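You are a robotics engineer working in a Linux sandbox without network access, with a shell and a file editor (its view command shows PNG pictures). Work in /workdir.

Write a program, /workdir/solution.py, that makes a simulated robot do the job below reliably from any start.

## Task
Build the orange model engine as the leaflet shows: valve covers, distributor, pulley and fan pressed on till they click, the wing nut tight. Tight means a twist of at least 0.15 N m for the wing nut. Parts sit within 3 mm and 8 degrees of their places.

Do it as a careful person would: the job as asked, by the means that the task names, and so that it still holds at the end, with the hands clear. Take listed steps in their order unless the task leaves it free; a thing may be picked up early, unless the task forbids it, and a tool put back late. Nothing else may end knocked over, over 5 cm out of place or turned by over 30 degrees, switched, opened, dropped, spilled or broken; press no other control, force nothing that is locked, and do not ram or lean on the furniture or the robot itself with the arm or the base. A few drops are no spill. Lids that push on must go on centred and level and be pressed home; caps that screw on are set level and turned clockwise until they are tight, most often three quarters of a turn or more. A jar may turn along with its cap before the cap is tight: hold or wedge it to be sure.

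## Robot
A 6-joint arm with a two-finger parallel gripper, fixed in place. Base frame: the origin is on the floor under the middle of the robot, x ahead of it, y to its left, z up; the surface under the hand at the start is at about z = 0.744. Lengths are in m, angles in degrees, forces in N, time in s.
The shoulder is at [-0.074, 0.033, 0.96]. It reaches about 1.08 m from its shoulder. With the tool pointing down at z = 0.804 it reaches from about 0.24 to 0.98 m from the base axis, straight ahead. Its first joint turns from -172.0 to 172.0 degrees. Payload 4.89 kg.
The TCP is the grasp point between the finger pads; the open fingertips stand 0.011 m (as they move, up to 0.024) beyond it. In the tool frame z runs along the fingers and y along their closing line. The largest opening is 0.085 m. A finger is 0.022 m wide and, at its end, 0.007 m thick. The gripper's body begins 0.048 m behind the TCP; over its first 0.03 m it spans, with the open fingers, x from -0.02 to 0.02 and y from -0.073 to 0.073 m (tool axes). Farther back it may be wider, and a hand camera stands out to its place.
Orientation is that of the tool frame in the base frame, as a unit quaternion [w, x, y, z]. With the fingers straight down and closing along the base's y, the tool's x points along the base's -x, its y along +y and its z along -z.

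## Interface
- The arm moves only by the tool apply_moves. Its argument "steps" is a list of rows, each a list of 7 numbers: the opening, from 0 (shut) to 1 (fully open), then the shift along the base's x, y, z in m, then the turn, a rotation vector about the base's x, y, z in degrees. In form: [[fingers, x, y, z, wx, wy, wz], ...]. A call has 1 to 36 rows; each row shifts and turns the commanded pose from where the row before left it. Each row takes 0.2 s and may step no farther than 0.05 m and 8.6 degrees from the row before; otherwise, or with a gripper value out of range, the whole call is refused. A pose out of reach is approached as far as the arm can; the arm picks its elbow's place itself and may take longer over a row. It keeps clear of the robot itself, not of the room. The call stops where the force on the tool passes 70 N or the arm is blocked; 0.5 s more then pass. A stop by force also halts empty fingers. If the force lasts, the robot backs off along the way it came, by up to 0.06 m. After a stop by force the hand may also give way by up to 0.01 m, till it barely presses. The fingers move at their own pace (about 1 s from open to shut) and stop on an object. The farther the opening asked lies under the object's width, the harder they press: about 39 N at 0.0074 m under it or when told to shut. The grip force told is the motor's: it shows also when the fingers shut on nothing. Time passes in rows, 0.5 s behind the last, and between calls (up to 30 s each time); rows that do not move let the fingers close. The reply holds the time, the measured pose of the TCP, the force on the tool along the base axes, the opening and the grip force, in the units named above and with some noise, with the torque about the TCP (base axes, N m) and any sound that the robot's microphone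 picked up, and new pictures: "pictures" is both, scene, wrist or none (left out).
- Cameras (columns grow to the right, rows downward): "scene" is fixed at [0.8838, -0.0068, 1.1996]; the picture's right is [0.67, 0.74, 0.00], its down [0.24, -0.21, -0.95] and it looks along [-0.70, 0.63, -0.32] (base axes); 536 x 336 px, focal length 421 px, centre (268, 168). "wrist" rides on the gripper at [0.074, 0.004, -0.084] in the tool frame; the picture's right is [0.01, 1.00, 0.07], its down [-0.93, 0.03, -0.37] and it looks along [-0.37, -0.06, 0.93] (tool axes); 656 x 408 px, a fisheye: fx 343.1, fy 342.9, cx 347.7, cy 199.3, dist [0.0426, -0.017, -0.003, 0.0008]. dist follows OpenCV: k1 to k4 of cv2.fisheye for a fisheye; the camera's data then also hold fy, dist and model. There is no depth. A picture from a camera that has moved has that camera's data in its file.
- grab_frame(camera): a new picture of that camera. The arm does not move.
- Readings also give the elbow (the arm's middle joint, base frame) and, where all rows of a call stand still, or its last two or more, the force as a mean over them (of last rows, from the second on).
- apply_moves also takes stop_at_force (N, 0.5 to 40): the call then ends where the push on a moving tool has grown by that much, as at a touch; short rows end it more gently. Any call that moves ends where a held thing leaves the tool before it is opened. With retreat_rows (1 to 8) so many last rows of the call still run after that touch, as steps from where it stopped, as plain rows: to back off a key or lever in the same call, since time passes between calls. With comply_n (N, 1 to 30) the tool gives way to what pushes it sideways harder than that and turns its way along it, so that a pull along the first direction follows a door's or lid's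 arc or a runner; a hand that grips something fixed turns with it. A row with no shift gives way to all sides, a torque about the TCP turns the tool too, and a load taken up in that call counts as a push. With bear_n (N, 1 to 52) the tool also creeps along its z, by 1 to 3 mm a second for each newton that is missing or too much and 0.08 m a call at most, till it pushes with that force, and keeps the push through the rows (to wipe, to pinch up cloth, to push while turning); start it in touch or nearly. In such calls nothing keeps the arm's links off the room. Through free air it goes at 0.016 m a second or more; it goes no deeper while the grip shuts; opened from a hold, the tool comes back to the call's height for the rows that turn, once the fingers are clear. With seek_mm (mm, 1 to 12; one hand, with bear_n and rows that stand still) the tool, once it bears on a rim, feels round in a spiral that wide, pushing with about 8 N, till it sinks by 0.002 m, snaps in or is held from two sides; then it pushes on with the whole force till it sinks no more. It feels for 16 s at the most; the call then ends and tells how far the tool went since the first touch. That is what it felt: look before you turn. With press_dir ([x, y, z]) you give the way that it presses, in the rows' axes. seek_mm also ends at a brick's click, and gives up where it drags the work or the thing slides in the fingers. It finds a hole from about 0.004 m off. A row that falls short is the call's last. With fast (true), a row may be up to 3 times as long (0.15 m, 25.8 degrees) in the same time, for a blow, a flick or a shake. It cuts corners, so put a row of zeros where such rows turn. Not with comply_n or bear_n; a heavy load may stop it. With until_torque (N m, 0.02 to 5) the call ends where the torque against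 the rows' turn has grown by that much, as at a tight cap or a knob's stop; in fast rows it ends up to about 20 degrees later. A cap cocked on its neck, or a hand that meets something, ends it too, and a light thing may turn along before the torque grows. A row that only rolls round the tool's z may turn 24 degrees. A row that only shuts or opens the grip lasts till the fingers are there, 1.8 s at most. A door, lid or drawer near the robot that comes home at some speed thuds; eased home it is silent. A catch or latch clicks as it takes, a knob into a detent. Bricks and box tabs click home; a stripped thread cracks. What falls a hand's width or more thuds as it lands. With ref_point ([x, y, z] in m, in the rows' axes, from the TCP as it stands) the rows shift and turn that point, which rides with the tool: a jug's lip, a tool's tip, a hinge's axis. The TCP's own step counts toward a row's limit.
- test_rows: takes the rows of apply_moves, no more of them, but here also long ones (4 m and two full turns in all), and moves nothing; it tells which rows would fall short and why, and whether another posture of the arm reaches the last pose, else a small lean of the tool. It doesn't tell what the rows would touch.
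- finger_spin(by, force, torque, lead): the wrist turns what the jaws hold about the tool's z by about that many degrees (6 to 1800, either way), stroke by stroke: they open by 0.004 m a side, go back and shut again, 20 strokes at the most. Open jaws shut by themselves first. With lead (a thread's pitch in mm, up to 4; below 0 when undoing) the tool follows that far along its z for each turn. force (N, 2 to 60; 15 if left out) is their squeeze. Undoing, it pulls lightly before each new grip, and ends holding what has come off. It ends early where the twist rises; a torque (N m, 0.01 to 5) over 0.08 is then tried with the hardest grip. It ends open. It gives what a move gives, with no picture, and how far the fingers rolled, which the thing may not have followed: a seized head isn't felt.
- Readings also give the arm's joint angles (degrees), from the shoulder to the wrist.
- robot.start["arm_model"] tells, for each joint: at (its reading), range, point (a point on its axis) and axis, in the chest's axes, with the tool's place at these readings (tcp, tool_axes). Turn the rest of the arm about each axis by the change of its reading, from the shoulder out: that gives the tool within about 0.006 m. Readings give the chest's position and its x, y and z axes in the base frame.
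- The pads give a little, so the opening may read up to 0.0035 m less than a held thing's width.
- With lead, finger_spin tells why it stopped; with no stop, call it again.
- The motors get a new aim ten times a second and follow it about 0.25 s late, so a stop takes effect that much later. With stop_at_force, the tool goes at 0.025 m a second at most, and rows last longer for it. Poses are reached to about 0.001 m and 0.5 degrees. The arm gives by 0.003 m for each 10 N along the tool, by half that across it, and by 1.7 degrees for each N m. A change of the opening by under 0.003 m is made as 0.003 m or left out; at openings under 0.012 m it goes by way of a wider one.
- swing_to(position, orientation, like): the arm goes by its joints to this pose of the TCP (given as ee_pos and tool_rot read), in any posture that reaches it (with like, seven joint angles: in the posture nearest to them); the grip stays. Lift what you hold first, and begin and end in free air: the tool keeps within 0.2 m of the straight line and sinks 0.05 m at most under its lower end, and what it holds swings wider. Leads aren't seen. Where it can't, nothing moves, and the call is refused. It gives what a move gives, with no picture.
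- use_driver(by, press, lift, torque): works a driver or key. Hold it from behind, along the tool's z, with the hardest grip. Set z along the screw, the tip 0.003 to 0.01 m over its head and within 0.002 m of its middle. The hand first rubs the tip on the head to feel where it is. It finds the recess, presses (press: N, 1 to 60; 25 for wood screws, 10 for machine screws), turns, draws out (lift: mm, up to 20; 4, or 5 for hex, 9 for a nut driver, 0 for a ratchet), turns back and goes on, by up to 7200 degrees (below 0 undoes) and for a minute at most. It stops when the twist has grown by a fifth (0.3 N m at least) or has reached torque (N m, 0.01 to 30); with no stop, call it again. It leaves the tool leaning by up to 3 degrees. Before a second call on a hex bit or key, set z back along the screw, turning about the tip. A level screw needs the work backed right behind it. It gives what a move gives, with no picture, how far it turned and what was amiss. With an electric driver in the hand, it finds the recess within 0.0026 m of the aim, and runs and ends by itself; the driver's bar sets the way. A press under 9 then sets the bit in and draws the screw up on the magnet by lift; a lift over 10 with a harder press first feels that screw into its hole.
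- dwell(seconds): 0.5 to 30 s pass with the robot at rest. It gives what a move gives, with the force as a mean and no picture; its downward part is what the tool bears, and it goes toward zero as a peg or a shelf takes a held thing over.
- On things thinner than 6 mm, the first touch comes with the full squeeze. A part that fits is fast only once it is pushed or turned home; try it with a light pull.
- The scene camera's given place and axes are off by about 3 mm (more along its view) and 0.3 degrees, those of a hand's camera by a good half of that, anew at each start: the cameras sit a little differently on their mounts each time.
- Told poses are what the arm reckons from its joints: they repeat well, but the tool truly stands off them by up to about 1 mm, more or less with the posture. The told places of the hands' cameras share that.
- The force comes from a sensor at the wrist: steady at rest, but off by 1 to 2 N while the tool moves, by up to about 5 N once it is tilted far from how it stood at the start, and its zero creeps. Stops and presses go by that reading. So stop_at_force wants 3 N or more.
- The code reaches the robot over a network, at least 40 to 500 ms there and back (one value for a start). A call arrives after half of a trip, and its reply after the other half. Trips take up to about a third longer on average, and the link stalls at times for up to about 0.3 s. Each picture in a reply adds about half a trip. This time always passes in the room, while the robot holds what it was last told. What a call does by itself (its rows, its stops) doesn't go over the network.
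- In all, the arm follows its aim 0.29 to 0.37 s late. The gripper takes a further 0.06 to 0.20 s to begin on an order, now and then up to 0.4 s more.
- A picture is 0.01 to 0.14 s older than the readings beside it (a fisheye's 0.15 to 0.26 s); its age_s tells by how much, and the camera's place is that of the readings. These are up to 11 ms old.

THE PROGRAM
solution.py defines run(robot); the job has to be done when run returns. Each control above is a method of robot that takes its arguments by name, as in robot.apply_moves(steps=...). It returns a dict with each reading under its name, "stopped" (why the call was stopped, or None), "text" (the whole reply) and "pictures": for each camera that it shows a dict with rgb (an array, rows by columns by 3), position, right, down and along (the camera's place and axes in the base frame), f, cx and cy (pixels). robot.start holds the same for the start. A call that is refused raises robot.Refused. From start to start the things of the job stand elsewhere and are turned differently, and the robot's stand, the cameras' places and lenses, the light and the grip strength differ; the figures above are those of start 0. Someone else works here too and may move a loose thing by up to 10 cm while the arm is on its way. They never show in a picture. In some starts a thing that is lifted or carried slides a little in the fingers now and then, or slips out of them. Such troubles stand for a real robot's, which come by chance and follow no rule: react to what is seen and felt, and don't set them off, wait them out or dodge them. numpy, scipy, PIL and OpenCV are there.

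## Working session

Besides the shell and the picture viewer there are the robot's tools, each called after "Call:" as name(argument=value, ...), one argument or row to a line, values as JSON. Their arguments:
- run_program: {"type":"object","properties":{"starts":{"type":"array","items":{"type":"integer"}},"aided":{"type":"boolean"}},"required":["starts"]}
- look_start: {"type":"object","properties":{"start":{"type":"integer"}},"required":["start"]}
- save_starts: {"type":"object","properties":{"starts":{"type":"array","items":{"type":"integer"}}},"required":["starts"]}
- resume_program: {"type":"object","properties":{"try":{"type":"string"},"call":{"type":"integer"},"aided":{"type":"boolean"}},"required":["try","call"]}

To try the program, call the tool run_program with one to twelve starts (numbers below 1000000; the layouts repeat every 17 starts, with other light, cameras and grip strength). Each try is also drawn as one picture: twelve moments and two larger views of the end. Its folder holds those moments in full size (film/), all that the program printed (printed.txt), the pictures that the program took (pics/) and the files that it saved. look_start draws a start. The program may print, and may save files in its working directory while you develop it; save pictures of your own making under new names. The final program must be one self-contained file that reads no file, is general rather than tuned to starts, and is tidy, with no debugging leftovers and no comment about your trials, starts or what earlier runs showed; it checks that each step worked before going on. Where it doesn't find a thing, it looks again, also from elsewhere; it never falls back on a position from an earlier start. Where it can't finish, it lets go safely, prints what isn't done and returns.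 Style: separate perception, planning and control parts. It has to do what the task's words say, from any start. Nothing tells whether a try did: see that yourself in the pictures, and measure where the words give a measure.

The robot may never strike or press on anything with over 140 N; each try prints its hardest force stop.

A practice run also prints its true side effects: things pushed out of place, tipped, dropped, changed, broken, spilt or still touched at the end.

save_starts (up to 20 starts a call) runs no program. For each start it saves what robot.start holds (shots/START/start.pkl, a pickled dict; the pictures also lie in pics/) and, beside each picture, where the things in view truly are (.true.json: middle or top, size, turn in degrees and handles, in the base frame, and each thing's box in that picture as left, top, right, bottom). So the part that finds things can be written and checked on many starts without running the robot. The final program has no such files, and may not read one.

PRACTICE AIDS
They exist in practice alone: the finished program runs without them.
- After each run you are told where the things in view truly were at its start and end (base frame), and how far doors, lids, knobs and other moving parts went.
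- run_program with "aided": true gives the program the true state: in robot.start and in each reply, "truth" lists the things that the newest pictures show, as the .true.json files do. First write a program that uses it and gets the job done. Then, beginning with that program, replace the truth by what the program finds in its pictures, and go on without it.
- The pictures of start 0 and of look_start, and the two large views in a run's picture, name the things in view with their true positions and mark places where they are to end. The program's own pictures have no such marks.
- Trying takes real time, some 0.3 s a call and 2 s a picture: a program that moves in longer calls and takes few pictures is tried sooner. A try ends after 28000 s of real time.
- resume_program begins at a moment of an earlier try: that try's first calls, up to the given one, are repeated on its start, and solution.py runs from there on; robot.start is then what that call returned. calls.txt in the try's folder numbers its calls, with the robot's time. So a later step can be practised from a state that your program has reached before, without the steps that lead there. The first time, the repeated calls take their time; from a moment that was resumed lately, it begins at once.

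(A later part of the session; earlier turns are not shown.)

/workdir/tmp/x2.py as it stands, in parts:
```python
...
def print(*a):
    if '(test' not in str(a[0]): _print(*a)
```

Call:
run_program(
  starts=[125,126,127,128,129,130,131,132,133,134],
)

```text
start 125: the program ran to its end; ended at 1126 s after 419 calls; force stops 0; side effects: none; picture: runs/046_start125/film.png
truly, at the start (base frame, m): intake manifold middle [0.405, 0.555, 0.758], turned -7.0 degrees; carburetor middle [0.119, 0.575, 0.759], turned -69.0 degrees; round air cleaner middle [0.156, 0.69, 0.756], turned 80.0 degrees; distributor middle [0.55, 0.538, 0.757], turned -99.0 degrees; finned valve cover middle [0.259, 0.703, 0.756], turned -107.0 degrees; finned valve cover middle [0.58, 0.686, 0.756], turned -94.0 degrees; crank pulley middle [0.545, 0.612, 0.755], turned 171.0 degrees; cooling fan middle [0.271, 0.546, 0.761], turned -29.0 degrees; wing nut middle [0.298, 0.608, 0.755], turned 163.0 degrees; boxed car middle [0.017, 0.691, 0.763], turned 31.0 degrees
truly, at the end (base frame, m): intake manifold middle [0.41, 0.69, 0.868], turned 173.0 degrees; carburetor middle [0.41, 0.69, 0.885], turned -7.0 degrees; round air cleaner middle [0.41, 0.69, 0.905], turned 133.0 degrees; distributor middle [0.403, 0.637, 0.875], turned -107.0 degrees; finned valve cover middle [0.455, 0.676, 0.859], turned -7.0 degrees; finned valve cover middle [0.361, 0.688, 0.859], turned -7.0 degrees; crank pulley middle [0.4, 0.615, 0.806], turned -7.0 degrees; cooling fan middle [0.398, 0.6, 0.84], turned -7.0 degrees; wing nut middle [0.409, 0.69, 0.922], turned 20.0 degrees; model engine leaflet middle [0.435, 0.907, 0.878], turned -7.0 degrees
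truly, parts that move: flat teal box right side turns from 90 (shut) to 0 (open) degrees: 0 at the start, 0 to 0 on the way, 0 at the end; flat teal box right front ear turns from 90 (shut) to 0 (open) degrees: -0 at the start, -0 to -0 on the way, -0 at the end; flat teal box right back ear turns from 90 (shut) to 0 (open) degrees: 0 at the start, 0 to 0 on the way, 0 at the end; flat teal box right lid wing turns from 90 (shut) to 0 (open) degrees: 0 at the start, 0 to 0 on the way, 0 at the end; flat teal box back wall turns from 90 (shut) to 0 (open) degrees: -0 at the start, -0 to -0 on the way, -0 at the end; flat teal box wall top turns from 90 (shut) to 0 (open) degrees: -0 at the start, -0 to -0 on the way, -0 at the end; flat teal box inner wall turns from 90 (shut) to 0 (open) degrees: 0 at the start, 0 to 0 on the way, 0 at the end; flat teal box front wall turns from 90 (shut) to 0 (open) degrees: -0 at the start, -0 to -0 on the way, -0 at the end
The engine is built.

start 126: the program ran to its end; ended at 1101 s after 444 calls; force stops 0; side effects: none; picture: runs/046_start126/film.png
truly, at the start (base frame, m): intake manifold middle [0.42, 0.619, 0.745], turned 170.0 degrees; carburetor middle [0.286, 0.531, 0.746], turned 98.0 degrees; round air cleaner middle [0.641, 0.37, 0.743], turned 156.0 degrees; distributor middle [0.669, 0.237, 0.744], turned 136.0 degrees; finned valve cover middle [0.387, 0.432, 0.743], turned -145.0 degrees; finned valve cover middle [0.682, 0.459, 0.743], turned -22.0 degrees; crank pulley middle [0.559, 0.589, 0.742], turned 103.0 degrees; cooling fan middle [0.579, 0.268, 0.748], turned 11.0 degrees; wing nut middle [0.743, 0.409, 0.742], turned 83.0 degrees; model engine leaflet middle [0.647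, 0.693, 0.865], turned -32.0 degrees
truly, at the end (base frame, m): intake manifold middle [0.537, 0.499, 0.855], turned 149.0 degrees; carburetor middle [0.537, 0.498, 0.872], turned 149.0 degrees; round air cleaner middle [0.537, 0.498, 0.893], turned 175.0 degrees; distributor middle [0.509, 0.453, 0.862], turned -132.0 degrees; finned valve cover middle [0.492, 0.517, 0.846], turned 149.0 degrees; finned valve cover middle [0.573, 0.467, 0.846], turned -31.0 degrees; crank pulley middle [0.497, 0.434, 0.793], turned 149.0 degrees; cooling fan middle [0.489, 0.42, 0.827], turned 149.0 degrees; wing nut middle [0.537, 0.499, 0.91], turned -30.0 degrees; model engine leaflet middle [0.647, 0.693, 0.865], turned -32.0 degrees
truly, parts that move: flat teal box right side turns from 90 (shut) to 0 (open) degrees: 0 at the start, 0 to 0 on the way, 0 at the end; flat teal box right front ear turns from 90 (shut) to 0 (open) degrees: -0 at the start, -0 to -0 on the way, -0 at the end; flat teal box right back ear turns from 90 (shut) to 0 (open) degrees: 0 at the start, 0 to 0 on the way, 0 at the end; flat teal box right lid wing turns from 90 (shut) to 0 (open) degrees: 0 at the start, 0 to 0 on the way, 0 at the end; flat teal box back wall turns from 90 (shut) to 0 (open) degrees: -0 at the start, -0 to -0 on the way, -0 at the end; flat teal box front wall turns from 90 (shut) to 0 (open) degrees: -0 at the start, -0 to -0 on the way, -0 at the end; flat teal box wall top turns from 90 (shut) to 0 (open) degrees: -0 at the start, -0 to -0 on the way, -0 at the end; flat teal box inner wall turns from 90 (shut) to 0 (open) degrees: 0 at the start, 0 to 0 on the way, 0 at the end
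The engine is built.

start 127: the program ran to its end; ended at 1000 s after 444 calls; force stops 0; side effects: none; picture: runs/046_start127/film.png
truly, at the start (base frame, m): intake manifold middle [0.038, 0.533, 0.748], turned -89.0 degrees; carburetor middle [0.371, 0.689, 0.748], turned -158.0 degrees; round air cleaner middle [0.31, 0.591, 0.746], turned 122.0 degrees; distributor middle [0.349, 0.55, 0.747], turned 22.0 degrees; finned valve cover middle [-0.008, 0.631, 0.745], turned 99.0 degrees; finned valve cover middle [0.306, 0.691, 0.745], turned 15.0 degrees; crank pulley middle [0.136, 0.481, 0.744], turned 86.0 degrees; cooling fan middle [-0.107, 0.516, 0.749], turned -71.0 degrees; wing nut middle [0.274, 0.547, 0.745], turned 19.0 degrees
truly, at the end (base frame, m): intake manifold middle [0.165, 0.653, 0.847], turned 11.0 degrees; carburetor middle [0.165, 0.652, 0.863], turned -169.0 degrees; round air cleaner middle [0.165, 0.653, 0.881], turned 166.0 degrees; distributor middle [0.174, 0.605, 0.853], turned -109.0 degrees; finned valve cover middle [0.209, 0.654, 0.839], turned -169.0 degrees; finned valve cover middle [0.124, 0.637, 0.839], turned 11.0 degrees; crank pulley middle [0.178, 0.586, 0.791], turned -169.0 degrees; cooling fan middle [0.181, 0.572, 0.822], turned 11.0 degrees; wing nut middle [0.165, 0.653, 0.896], turned 62.0 degrees; model engine leaflet middle [0.137, 0.869, 0.869], turned 10.0 degrees
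truly, parts that move: flat teal box right side turns from 90 (shut) to 0 (open) degrees: 0 at the start, 0 to 0 on the way, 0 at the end; flat teal box right front ear turns from 90 (shut) to 0 (open) degrees: -0 at the start, -0 to -0 on the way, -0 at the end; flat teal box right back ear turns from 90 (shut) to 0 (open) degrees: 0 at the start, 0 to 0 on the way, 0 at the end; flat teal box right lid wing turns from 90 (shut) to 0 (open) degrees: 0 at the start, 0 to 0 on the way, 0 at the end; flat teal box front wall turns from 90 (shut) to 0 (open) degrees: -0 at the start, -0 to -0 on the way, -0 at the end; flat teal box wall top turns from 90 (shut) to 0 (open) degrees: -0 at the start, -0 to -0 on the way, -0 at the end; flat teal box inner wall turns from 90 (shut) to 0 (open) degrees: 0 at the start, 0 to 0 on the way, 0 at the end
The engine is built.

start 128: the program ran to its end; ended at 1100 s after 439 calls; force stops 0; side effects: none; picture: runs/046_start128/film.png
truly, at the start (base frame, m): intake manifold middle [0.462, 0.568, 0.746], turned -67.0 degrees; carburetor middle [0.52, 0.425, 0.747], turned 49.0 degrees; round air cleaner middle [0.427, 0.477, 0.744], turned 101.0 degrees; distributor middle [0.733, 0.277, 0.745], turned 104.0 degrees; finned valve cover middle [0.44, 0.367, 0.744], turned -60.0 degrees; finned valve cover middle [0.818, 0.217, 0.744], turned -94.0 degrees; crank pulley middle [0.499, 0.297, 0.743], turned -159.0 degrees; cooling fan middle [0.503, 0.218, 0.749], turned 3.0 degrees; wing nut middle [0.674, 0.101, 0.743], turned -159.0 degrees
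truly, at the end (base frame, m): intake manifold middle [0.629, 0.325, 0.853], turned -51.0 degrees; carburetor middle [0.63, 0.325, 0.87], turned 130.0 degrees; round air cleaner middle [0.63, 0.324, 0.89], turned 141.0 degrees; distributor middle [0.589, 0.291, 0.86], turned -154.0 degrees; finned valve cover middle [0.594, 0.355, 0.844], turned -51.0 degrees; finned valve cover middle [0.652, 0.283, 0.844], turned -51.0 degrees; crank pulley middle [0.572, 0.278, 0.793], turned 129.0 degrees; cooling fan middle [0.56, 0.268, 0.826], turned 129.0 degrees; wing nut middle [0.629, 0.325, 0.906], turned -16.0 degrees; model engine leaflet middle [0.762, 0.505, 0.867], turned -52.0 degrees
truly, parts that move: flat teal box right side turns from 90 (shut) to 0 (open) degrees: 0 at the start, 0 to 0 on the way, 0 at the end; flat teal box right front ear turns from 90 (shut) to 0 (open) degrees: -0 at the start, -0 to -0 on the way, -0 at the end; flat teal box right back ear turns from 90 (shut) to 0 (open) degrees: 0 at the start, 0 to 0 on the way, 0 at the end; flat teal box right lid wing turns from 90 (shut) to 0 (open) degrees: 0 at the start, 0 to 0 on the way, 0 at the end; flat teal box back wall turns from 90 (shut) to 0 (open) degrees: -0 at the start, -0 to -0 on the way, -0 at the end; flat teal box front wall turns from 90 (shut) to 0 (open) degrees: -0 at the start, -0 to -0 on the way, -0 at the end; flat teal box wall top turns from 90 (shut) to 0 (open) degrees: -0 at the start, -0 to -0 on the way, -0 at the end; flat teal box inner wall turns from 90 (shut) to 0 (open) degrees: 0 at the start, 0 to 0 on the way, 0 at the end
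The engine is built.

start 129: the program ran to its end; ended at 1430 s after 544 calls; force stops 0; side effects: none; picture: runs/046_start129/film.png
truly, at the start (base frame, m): intake manifold middle [0.483, 0.572, 0.75], turned -56.0 degrees; carburetor middle [0.616, 0.526, 0.751], turned 28.0 degrees; round air cleaner middle [0.588, 0.599, 0.749], turned 47.0 degrees; distributor middle [0.406, 0.788, 0.749], turned 11.0 degrees; finned valve cover middle [0.313, 0.591, 0.748], turned 18.0 degrees; finned valve cover middle [0.341, 0.728, 0.748], turned 12.0 degrees; crank pulley middle [0.581, 0.704, 0.747], turned 43.0 degrees; cooling fan middle [0.533, 0.534, 0.753], turned 155.0 degrees; wing nut middle [0.127, 0.623, 0.746], turned 140.0 degrees
truly, at the end (base frame, m): intake manifold middle [0.441, 0.689, 0.85], turned -13.0 degrees; carburetor middle [0.441, 0.689, 0.866], turned -13.0 degrees; round air cleaner middle [0.441, 0.689, 0.885], turned 67.0 degrees; distributor middle [0.43, 0.642, 0.856], turned -55.0 degrees; finned valve cover middle [0.482, 0.672, 0.842], turned -13.0 degrees; finned valve cover middle [0.397, 0.691, 0.842], turned 167.0 degrees; crank pulley middle [0.426, 0.622, 0.794], turned 167.0 degrees; cooling fan middle [0.423, 0.608, 0.825], turned -13.0 degrees; wing nut middle [0.441, 0.689, 0.9], turned -35.0 degrees; model engine leaflet middle [0.49, 0.91, 0.872], turned -13.0 degrees
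truly, parts that move: flat teal box right side turns from 90 (shut) to 0 (open) degrees: 0 at the start, 0 to 0 on the way, 0 at the end; flat teal box right front ear turns from 90 (shut) to 0 (open) degrees: -0 at the start, -0 to -0 on the way, -0 at the end; flat teal box right back ear turns from 90 (shut) to 0 (open) degrees: 0 at the start, 0 to 0 on the way, 0 at the end; flat teal box right lid wing turns from 90 (shut) to 0 (open) degrees: 0 at the start, 0 to 0 on the way, 0 at the end; flat teal box front wall turns from 90 (shut) to 0 (open) degrees: -0 at the start, -0 to -0 on the way, -0 at the end; flat teal box wall top turns from 90 (shut) to 0 (open) degrees: -0 at the start, -0 to -0 on the way, -0 at the end; flat teal box inner wall turns from 90 (shut) to 0 (open) degrees: 0 at the start, 0 to 0 on the way, 0 at the end; flat teal box back wall turns from 90 (shut) to 0 (open) degrees: -0 at the start, -0 to -0 on the way, -0 at the end
The engine is built.

start 130: the program ran to its end; ended at 1360 s after 490 calls; force stops 0; side effects: none; picture: runs/046_start130/film.png
truly, at the start (base frame, m): intake manifold middle [0.658, 0.243, 0.749], turned -147.0 degrees; carburetor middle [0.36, 0.46, 0.75], turned 163.0 degrees; round air cleaner middle [0.537, 0.251, 0.747], turned -55.0 degrees; distributor middle [0.615, 0.339, 0.748], turned -118.0 degrees; finned valve cover middle [0.424, 0.554, 0.747], turned -15.0 degrees; finned valve cover middle [0.312, 0.585, 0.747], turned 173.0 degrees; crank pulley middle [0.339, 0.368, 0.746], turned -128.0 degrees; cooling fan middle [0.703, 0.389, 0.752], turned -133.0 degrees; wing nut middle [0.8, 0.415, 0.745], turned -172.0 degrees; boxed car middle [0.198,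 0.626, 0.75], turned 15.0 degrees
truly, at the end (base frame, m): intake manifold middle [0.517, 0.431, 0.86], turned -36.0 degrees; carburetor middle [0.518, 0.431, 0.878], turned 144.0 degrees; round air cleaner middle [0.518, 0.432, 0.898], turned -35.0 degrees; distributor middle [0.486, 0.388, 0.867], turned -147.0 degrees; finned valve cover middle [0.552, 0.396, 0.851], turned -36.0 degrees; finned valve cover middle [0.474, 0.453, 0.851], turned -36.0 degrees; crank pulley middle [0.473, 0.369, 0.798], turned 144.0 degrees; cooling fan middle [0.463, 0.356, 0.832], turned -36.0 degrees; wing nut middle [0.518, 0.431, 0.915], turned 7.0 degrees; model engine leaflet middle [0.65, 0.614, 0.869], turned -36.0 degrees
truly, parts that move: flat teal box right side turns from 90 (shut) to 0 (open) degrees: 0 at the start, 0 to 0 on the way, 0 at the end; flat teal box right front ear turns from 90 (shut) to 0 (open) degrees: -0 at the start, -0 to -0 on the way, -0 at the end; flat teal box right back ear turns from 90 (shut) to 0 (open) degrees: 0 at the start, 0 to 0 on the way, 0 at the end; flat teal box right lid wing turns from 90 (shut) to 0 (open) degrees: 0 at the start, 0 to 0 on the way, 0 at the end; flat teal box wall top turns from 90 (shut) to 0 (open) degrees: -0 at the start, -0 to -0 on the way, -0 at the end; flat teal box front wall turns from 90 (shut) to 0 (open) degrees: -0 at the start, -0 to -0 on the way, -0 at the end; flat teal box inner wall turns from 90 (shut) to 0 (open) degrees: 0 at the start, 0 to 0 on the way, 0 at the end
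carburetor: it slipped out of the fingers
The engine is built.

start 131: the program ran to its end; ended at 1120 s after 510 calls; force stops 0; side effects: none; picture: runs/046_start131/film.png
truly, at the start (base frame, m): intake manifold middle [0.517, 0.516, 0.762], turned 110.0 degrees; carburetor middle [0.401, 0.453, 0.763], turned -10.0 degrees; round air cleaner middle [0.443, 0.626, 0.76], turned -175.0 degrees; distributor middle [0.463, 0.435, 0.761], turned 121.0 degrees; finned valve cover middle [0.14, 0.507, 0.759], turned 71.0 degrees; finned valve cover middle [0.172, 0.625, 0.759], turned 141.0 degrees; crank pulley middle [0.09, 0.653, 0.758], turned 12.0 degrees; cooling fan middle [0.247, 0.448, 0.765], turned -102.0 degrees; wing nut middle [0.482, 0.563, 0.759], turned -69.0 degrees
truly, at the end (base frame, m): intake manifold middle [0.319, 0.601, 0.875], turned 171.0 degrees; carburetor middle [0.319, 0.601, 0.893], turned -9.0 degrees; round air cleaner middle [0.319, 0.601, 0.914], turned 76.0 degrees; distributor middle [0.31, 0.547, 0.882], turned -121.0 degrees; finned valve cover middle [0.269, 0.6, 0.866], turned 171.0 degrees; finned valve cover middle [0.366, 0.585, 0.866], turned 171.0 degrees; crank pulley middle [0.307, 0.524, 0.811], turned -9.0 degrees; cooling fan middle [0.304, 0.508, 0.846], turned -9.0 degrees; wing nut middle [0.319, 0.601, 0.931], turned -176.0 degrees; model engine leaflet middle [0.338, 0.821, 0.882], turned -10.0 degrees
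truly, parts that move: flat teal box right side turns from 90 (shut) to 0 (open) degrees: 0 at the start, 0 to 0 on the way, 0 at the end; flat teal box right front ear turns from 90 (shut) to 0 (open) degrees: -0 at the start, -0 to -0 on the way, -0 at the end; flat teal box right back ear turns from 90 (shut) to 0 (open) degrees: 0 at the start, 0 to 0 on the way, 0 at the end; flat teal box right lid wing turns from 90 (shut) to 0 (open) degrees: 0 at the start, 0 to 0 on the way, 0 at the end; flat teal box front wall turns from 90 (shut) to 0 (open) degrees: -0 at the start, -0 to -0 on the way, -0 at the end; flat teal box wall top turns from 90 (shut) to 0 (open) degrees: -0 at the start, -0 to -0 on the way, -0 at the end; flat teal box inner wall turns from 90 (shut) to 0 (open) degrees: 0 at the start, 0 to 0 on the way, 0 at the end
distributor: it does not slide on
The engine is built.

start 132: the program ran to its end; ended at 1417 s after 608 calls; force stops 0; side effects: none; picture: runs/046_start132/film.png
truly, at the start (base frame, m): intake manifold middle [0.072, -0.663, 0.752], turned 95.0 degrees; carburetor middle [0.048, -0.735, 0.752], turned 55.0 degrees; round air cleaner middle [0.097, -0.789, 0.75], turned -36.0 degrees; distributor middle [0.249, -0.515, 0.751], turned 161.0 degrees; finned valve cover middle [0.144, -0.467, 0.75], turned -48.0 degrees; finned valve cover middle [0.165, -0.739, 0.75], turned -134.0 degrees; crank pulley middle [0.299, -0.658, 0.749], turned -90.0 degrees; cooling fan middle [0.331, -0.546, 0.754], turned 22.0 degrees; wing nut middle [0.235, -0.436, 0.749], turned 92.0 degrees
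truly, at the end (base frame, m): intake manifold middle [0.227, -0.624, 0.848], turned -134.0 degrees; carburetor middle [0.227, -0.624, 0.863], turned 46.0 degrees; round air cleaner middle [0.227, -0.624, 0.881], turned -10.0 degrees; distributor middle [0.194, -0.591, 0.854], turned 123.0 degrees; finned valve cover middle [0.251, -0.589, 0.84], turned 46.0 degrees; finned valve cover middle [0.193, -0.649, 0.84], turned -134.0 degrees; crank pulley middle [0.18, -0.578, 0.794], turned 46.0 degrees; cooling fan middle [0.17, -0.568, 0.823], turned -134.0 degrees; wing nut middle [0.228, -0.624, 0.896], turned -144.0 degrees; model engine leaflet middle [0.391, -0.781, 0.873], turned -134.0 degrees
truly, parts that move: flat teal box right side turns from 90 (shut) to 0 (open) degrees: 0 at the start, 0 to 0 on the way, 0 at the end; flat teal box right front ear turns from 90 (shut) to 0 (open) degrees: -0 at the start, -0 to -0 on the way, -0 at the end; flat teal box right back ear turns from 90 (shut) to 0 (open) degrees: 0 at the start, 0 to 0 on the way, 0 at the end; flat teal box right lid wing turns from 90 (shut) to 0 (open) degrees: 0 at the start, 0 to 0 on the way, 0 at the end; flat teal box back wall turns from 90 (shut) to 0 (open) degrees: -0 at the start, -0 to -0 on the way, -0 at the end; flat teal box front wall turns from 90 (shut) to 0 (open) degrees: -0 at the start, -0 to -0 on the way, -0 at the end; flat teal box wall top turns from 90 (shut) to 0 (open) degrees: -0 at the start, -0 to -0 on the way, -0 at the end; flat teal box inner wall turns from 90 (shut) to 0 (open) degrees: 0 at the start, 0 to 0 on the way, 0 at the end
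pulley: it slipped out of the fingers
pulley: it slipped out of the fingers
The engine is built.

start 133: the program ran to its end; ended at 1291 s after 542 calls; force stops 0; side effects: none; picture: runs/046_start133/film.png
truly, at the start (base frame, m): intake manifold middle [0.092, 0.475, 0.754], turned 59.0 degrees; carburetor middle [-0.047, 0.575, 0.755], turned -11.0 degrees; round air cleaner middle [0.426, 0.655, 0.752], turned -83.0 degrees; distributor middle [0.369, 0.49, 0.753], turned -66.0 degrees; finned valve cover middle [0.086, 0.674, 0.752], turned 157.0 degrees; finned valve cover middle [0.354, 0.601, 0.752], turned -177.0 degrees; crank pulley middle [0.07, 0.565, 0.751], turned -54.0 degrees; cooling fan middle [0.447, 0.559, 0.756], turned 57.0 degrees; wing nut middle [0.299, 0.494, 0.751], turned 38.0 degrees; boxed car middle [-0.221, 0.618, 0.76], turned 142.0 degrees; flat teal box right front ear middle [-0.289, 0.493, 0.744], turned to -0.0 degrees (shut 90.0, open 0.0); flat teal box right side middle [-0.294, 0.586, 0.744], turned to 0.0 degrees (shut 90.0, open 0.0); flat teal box right back ear middle [-0.3, 0.676, 0.744], turned to 0.0 degrees (shut 90.0, open 0.0); flat teal box front wall middle [-0.387, 0.489, 0.744], turned to -0.0 degrees (shut 90.0, open 0.0); flat teal box middle [-0.392, 0.58, 0.744], turned 4.0 degrees; flat teal box wall top middle [-0.385, 0.464, 0.744], turned to -0.0 degrees (shut 90.0, open 0.0)
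truly, at the end (base frame, m): intake manifold middle [0.197, 0.614, 0.85], turned -176.0 degrees; carburetor middle [0.197, 0.615, 0.866], turned -176.0 degrees; round air cleaner middle [0.197, 0.615, 0.884], turned -82.0 degrees; distributor middle [0.2, 0.567, 0.856], turned -97.0 degrees; finned valve cover middle [0.239, 0.609, 0.843], turned 4.0 degrees; finned valve cover middle [0.155, 0.604, 0.843], turned -176.0 degrees; crank pulley middle [0.201, 0.548, 0.796], turned 4.0 degrees; cooling fan middle [0.202, 0.534, 0.826], turned -176.0 degrees; wing nut middle [0.197, 0.614, 0.898], turned -131.0 degrees; model engine leaflet middle [0.182, 0.84, 0.876], turned 4.0 degrees
truly, parts that move: flat teal box right front ear turns from 90 (shut) to 0 (open) degrees: -0 at the start, -0 to -0 on the way, -0 at the end; flat teal box right side turns from 90 (shut) to 0 (open) degrees: 0 at the start, 0 to 0 on the way, 0 at the end; flat teal box right back ear turns from 90 (shut) to 0 (open) degrees: 0 at the start, 0 to 0 on the way, 0 at the end; flat teal box front wall turns from 90 (shut) to 0 (open) degrees: -0 at the start, -0 to -0 on the way, -0 at the end; flat teal box wall top turns from 90 (shut) to 0 (open) degrees: -0 at the start, -0 to -0 on the way, -0 at the end; flat teal box right lid wing turns from 90 (shut) to 0 (open) degrees: 0 at the start, 0 to 0 on the way, 0 at the end; flat teal box back wall turns from 90 (shut) to 0 (open) degrees: -0 at the start, -0 to -0 on the way, -0 at the end
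intake manifold: it slipped out of the fingers
pulley: it slipped out of the fingers
air cleaner: it slipped out of the fingers
The engine is built.

start 134: the program ran to its end; ended at 1254 s after 504 calls; force stops 0; side effects: none; picture: runs/046_start134/film.png
truly, at the start (base frame, m): intake manifold middle [0.403, 0.433, 0.746], turned 69.0 degrees; carburetor middle [0.79, 0.394, 0.746], turned -43.0 degrees; round air cleaner middle [0.831, 0.335, 0.743], turned -146.0 degrees; distributor middle [0.9, 0.287, 0.744], turned 107.0 degrees; finned valve cover middle [0.553, 0.511, 0.743], turned 122.0 degrees; finned valve cover middle [0.509, 0.344, 0.743], turned 58.0 degrees; crank pulley middle [0.517, 0.424, 0.742], turned -43.0 degrees; cooling fan middle [0.654, 0.304, 0.748], turned -100.0 degrees; wing nut middle [0.551, 0.36, 0.742], turned 128.0 degrees
truly, at the end (base frame, m): intake manifold middle [0.674, 0.419, 0.85], turned 141.0 degrees; carburetor middle [0.674, 0.42, 0.867], turned 141.0 degrees; round air cleaner middle [0.673, 0.42, 0.887], turned -125.0 degrees; distributor middle [0.641, 0.38, 0.857], turned -139.0 degrees; finned valve cover middle [0.633, 0.442, 0.842], turned 141.0 degrees; finned valve cover middle [0.704, 0.385, 0.842], turned 141.0 degrees; crank pulley middle [0.628, 0.363, 0.791], turned -39.0 degrees; cooling fan middle [0.618, 0.351, 0.824], turned -39.0 degrees; wing nut middle [0.673, 0.42, 0.903], turned 34.0 degrees; model engine leaflet middle [0.815, 0.595, 0.866], turned -39.0 degrees
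truly, parts that move: flat teal box right side turns from 90 (shut) to 0 (open) degrees: 0 at the start, 0 to 0 on the way, 0 at the end; flat teal box right front ear turns from 90 (shut) to 0 (open) degrees: -0 at the start, -0 to -0 on the way, -0 at the end; flat teal box right back ear turns from 90 (shut) to 0 (open) degrees: 0 at the start, 0 to 0 on the way, 0 at the end; flat teal box right lid wing turns from 90 (shut) to 0 (open) degrees: 0 at the start, 0 to 0 on the way, 0 at the end; flat teal box inner wall turns from 90 (shut) to 0 (open) degrees: 0 at the start, 0 to 0 on the way, 0 at the end; flat teal box wall top turns from 90 (shut) to 0 (open) degrees: -0 at the start, -0 to -0 on the way, -0 at the end; flat teal box front wall turns from 90 (shut) to 0 (open) degrees: -0 at the start, -0 to -0 on the way, -0 at the end
The engine is built.
```

```bash
cd /workdir && cmp solution.py tmp/final_v3.py && echo same && python -c "import ast;ast.parse(open('solution.py').read());print('parses')" && wc -l solution.py && python dev/lint.py; cmp solution.py tmp/final_v3.py && echo still_same
```

```text
same
parses
2204 solution.py
unused local from_table T
unused local __init__ hidden
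undefined []
['    def first_open(self, ways):', '        legs = self.arm.first_open(self.space().ways(self.arm.tool, goal, self.arm.opening, load))', '            legs = arm.first_open(overhead.ways(arm.tool, tool, arm.opening))']
still_same
```

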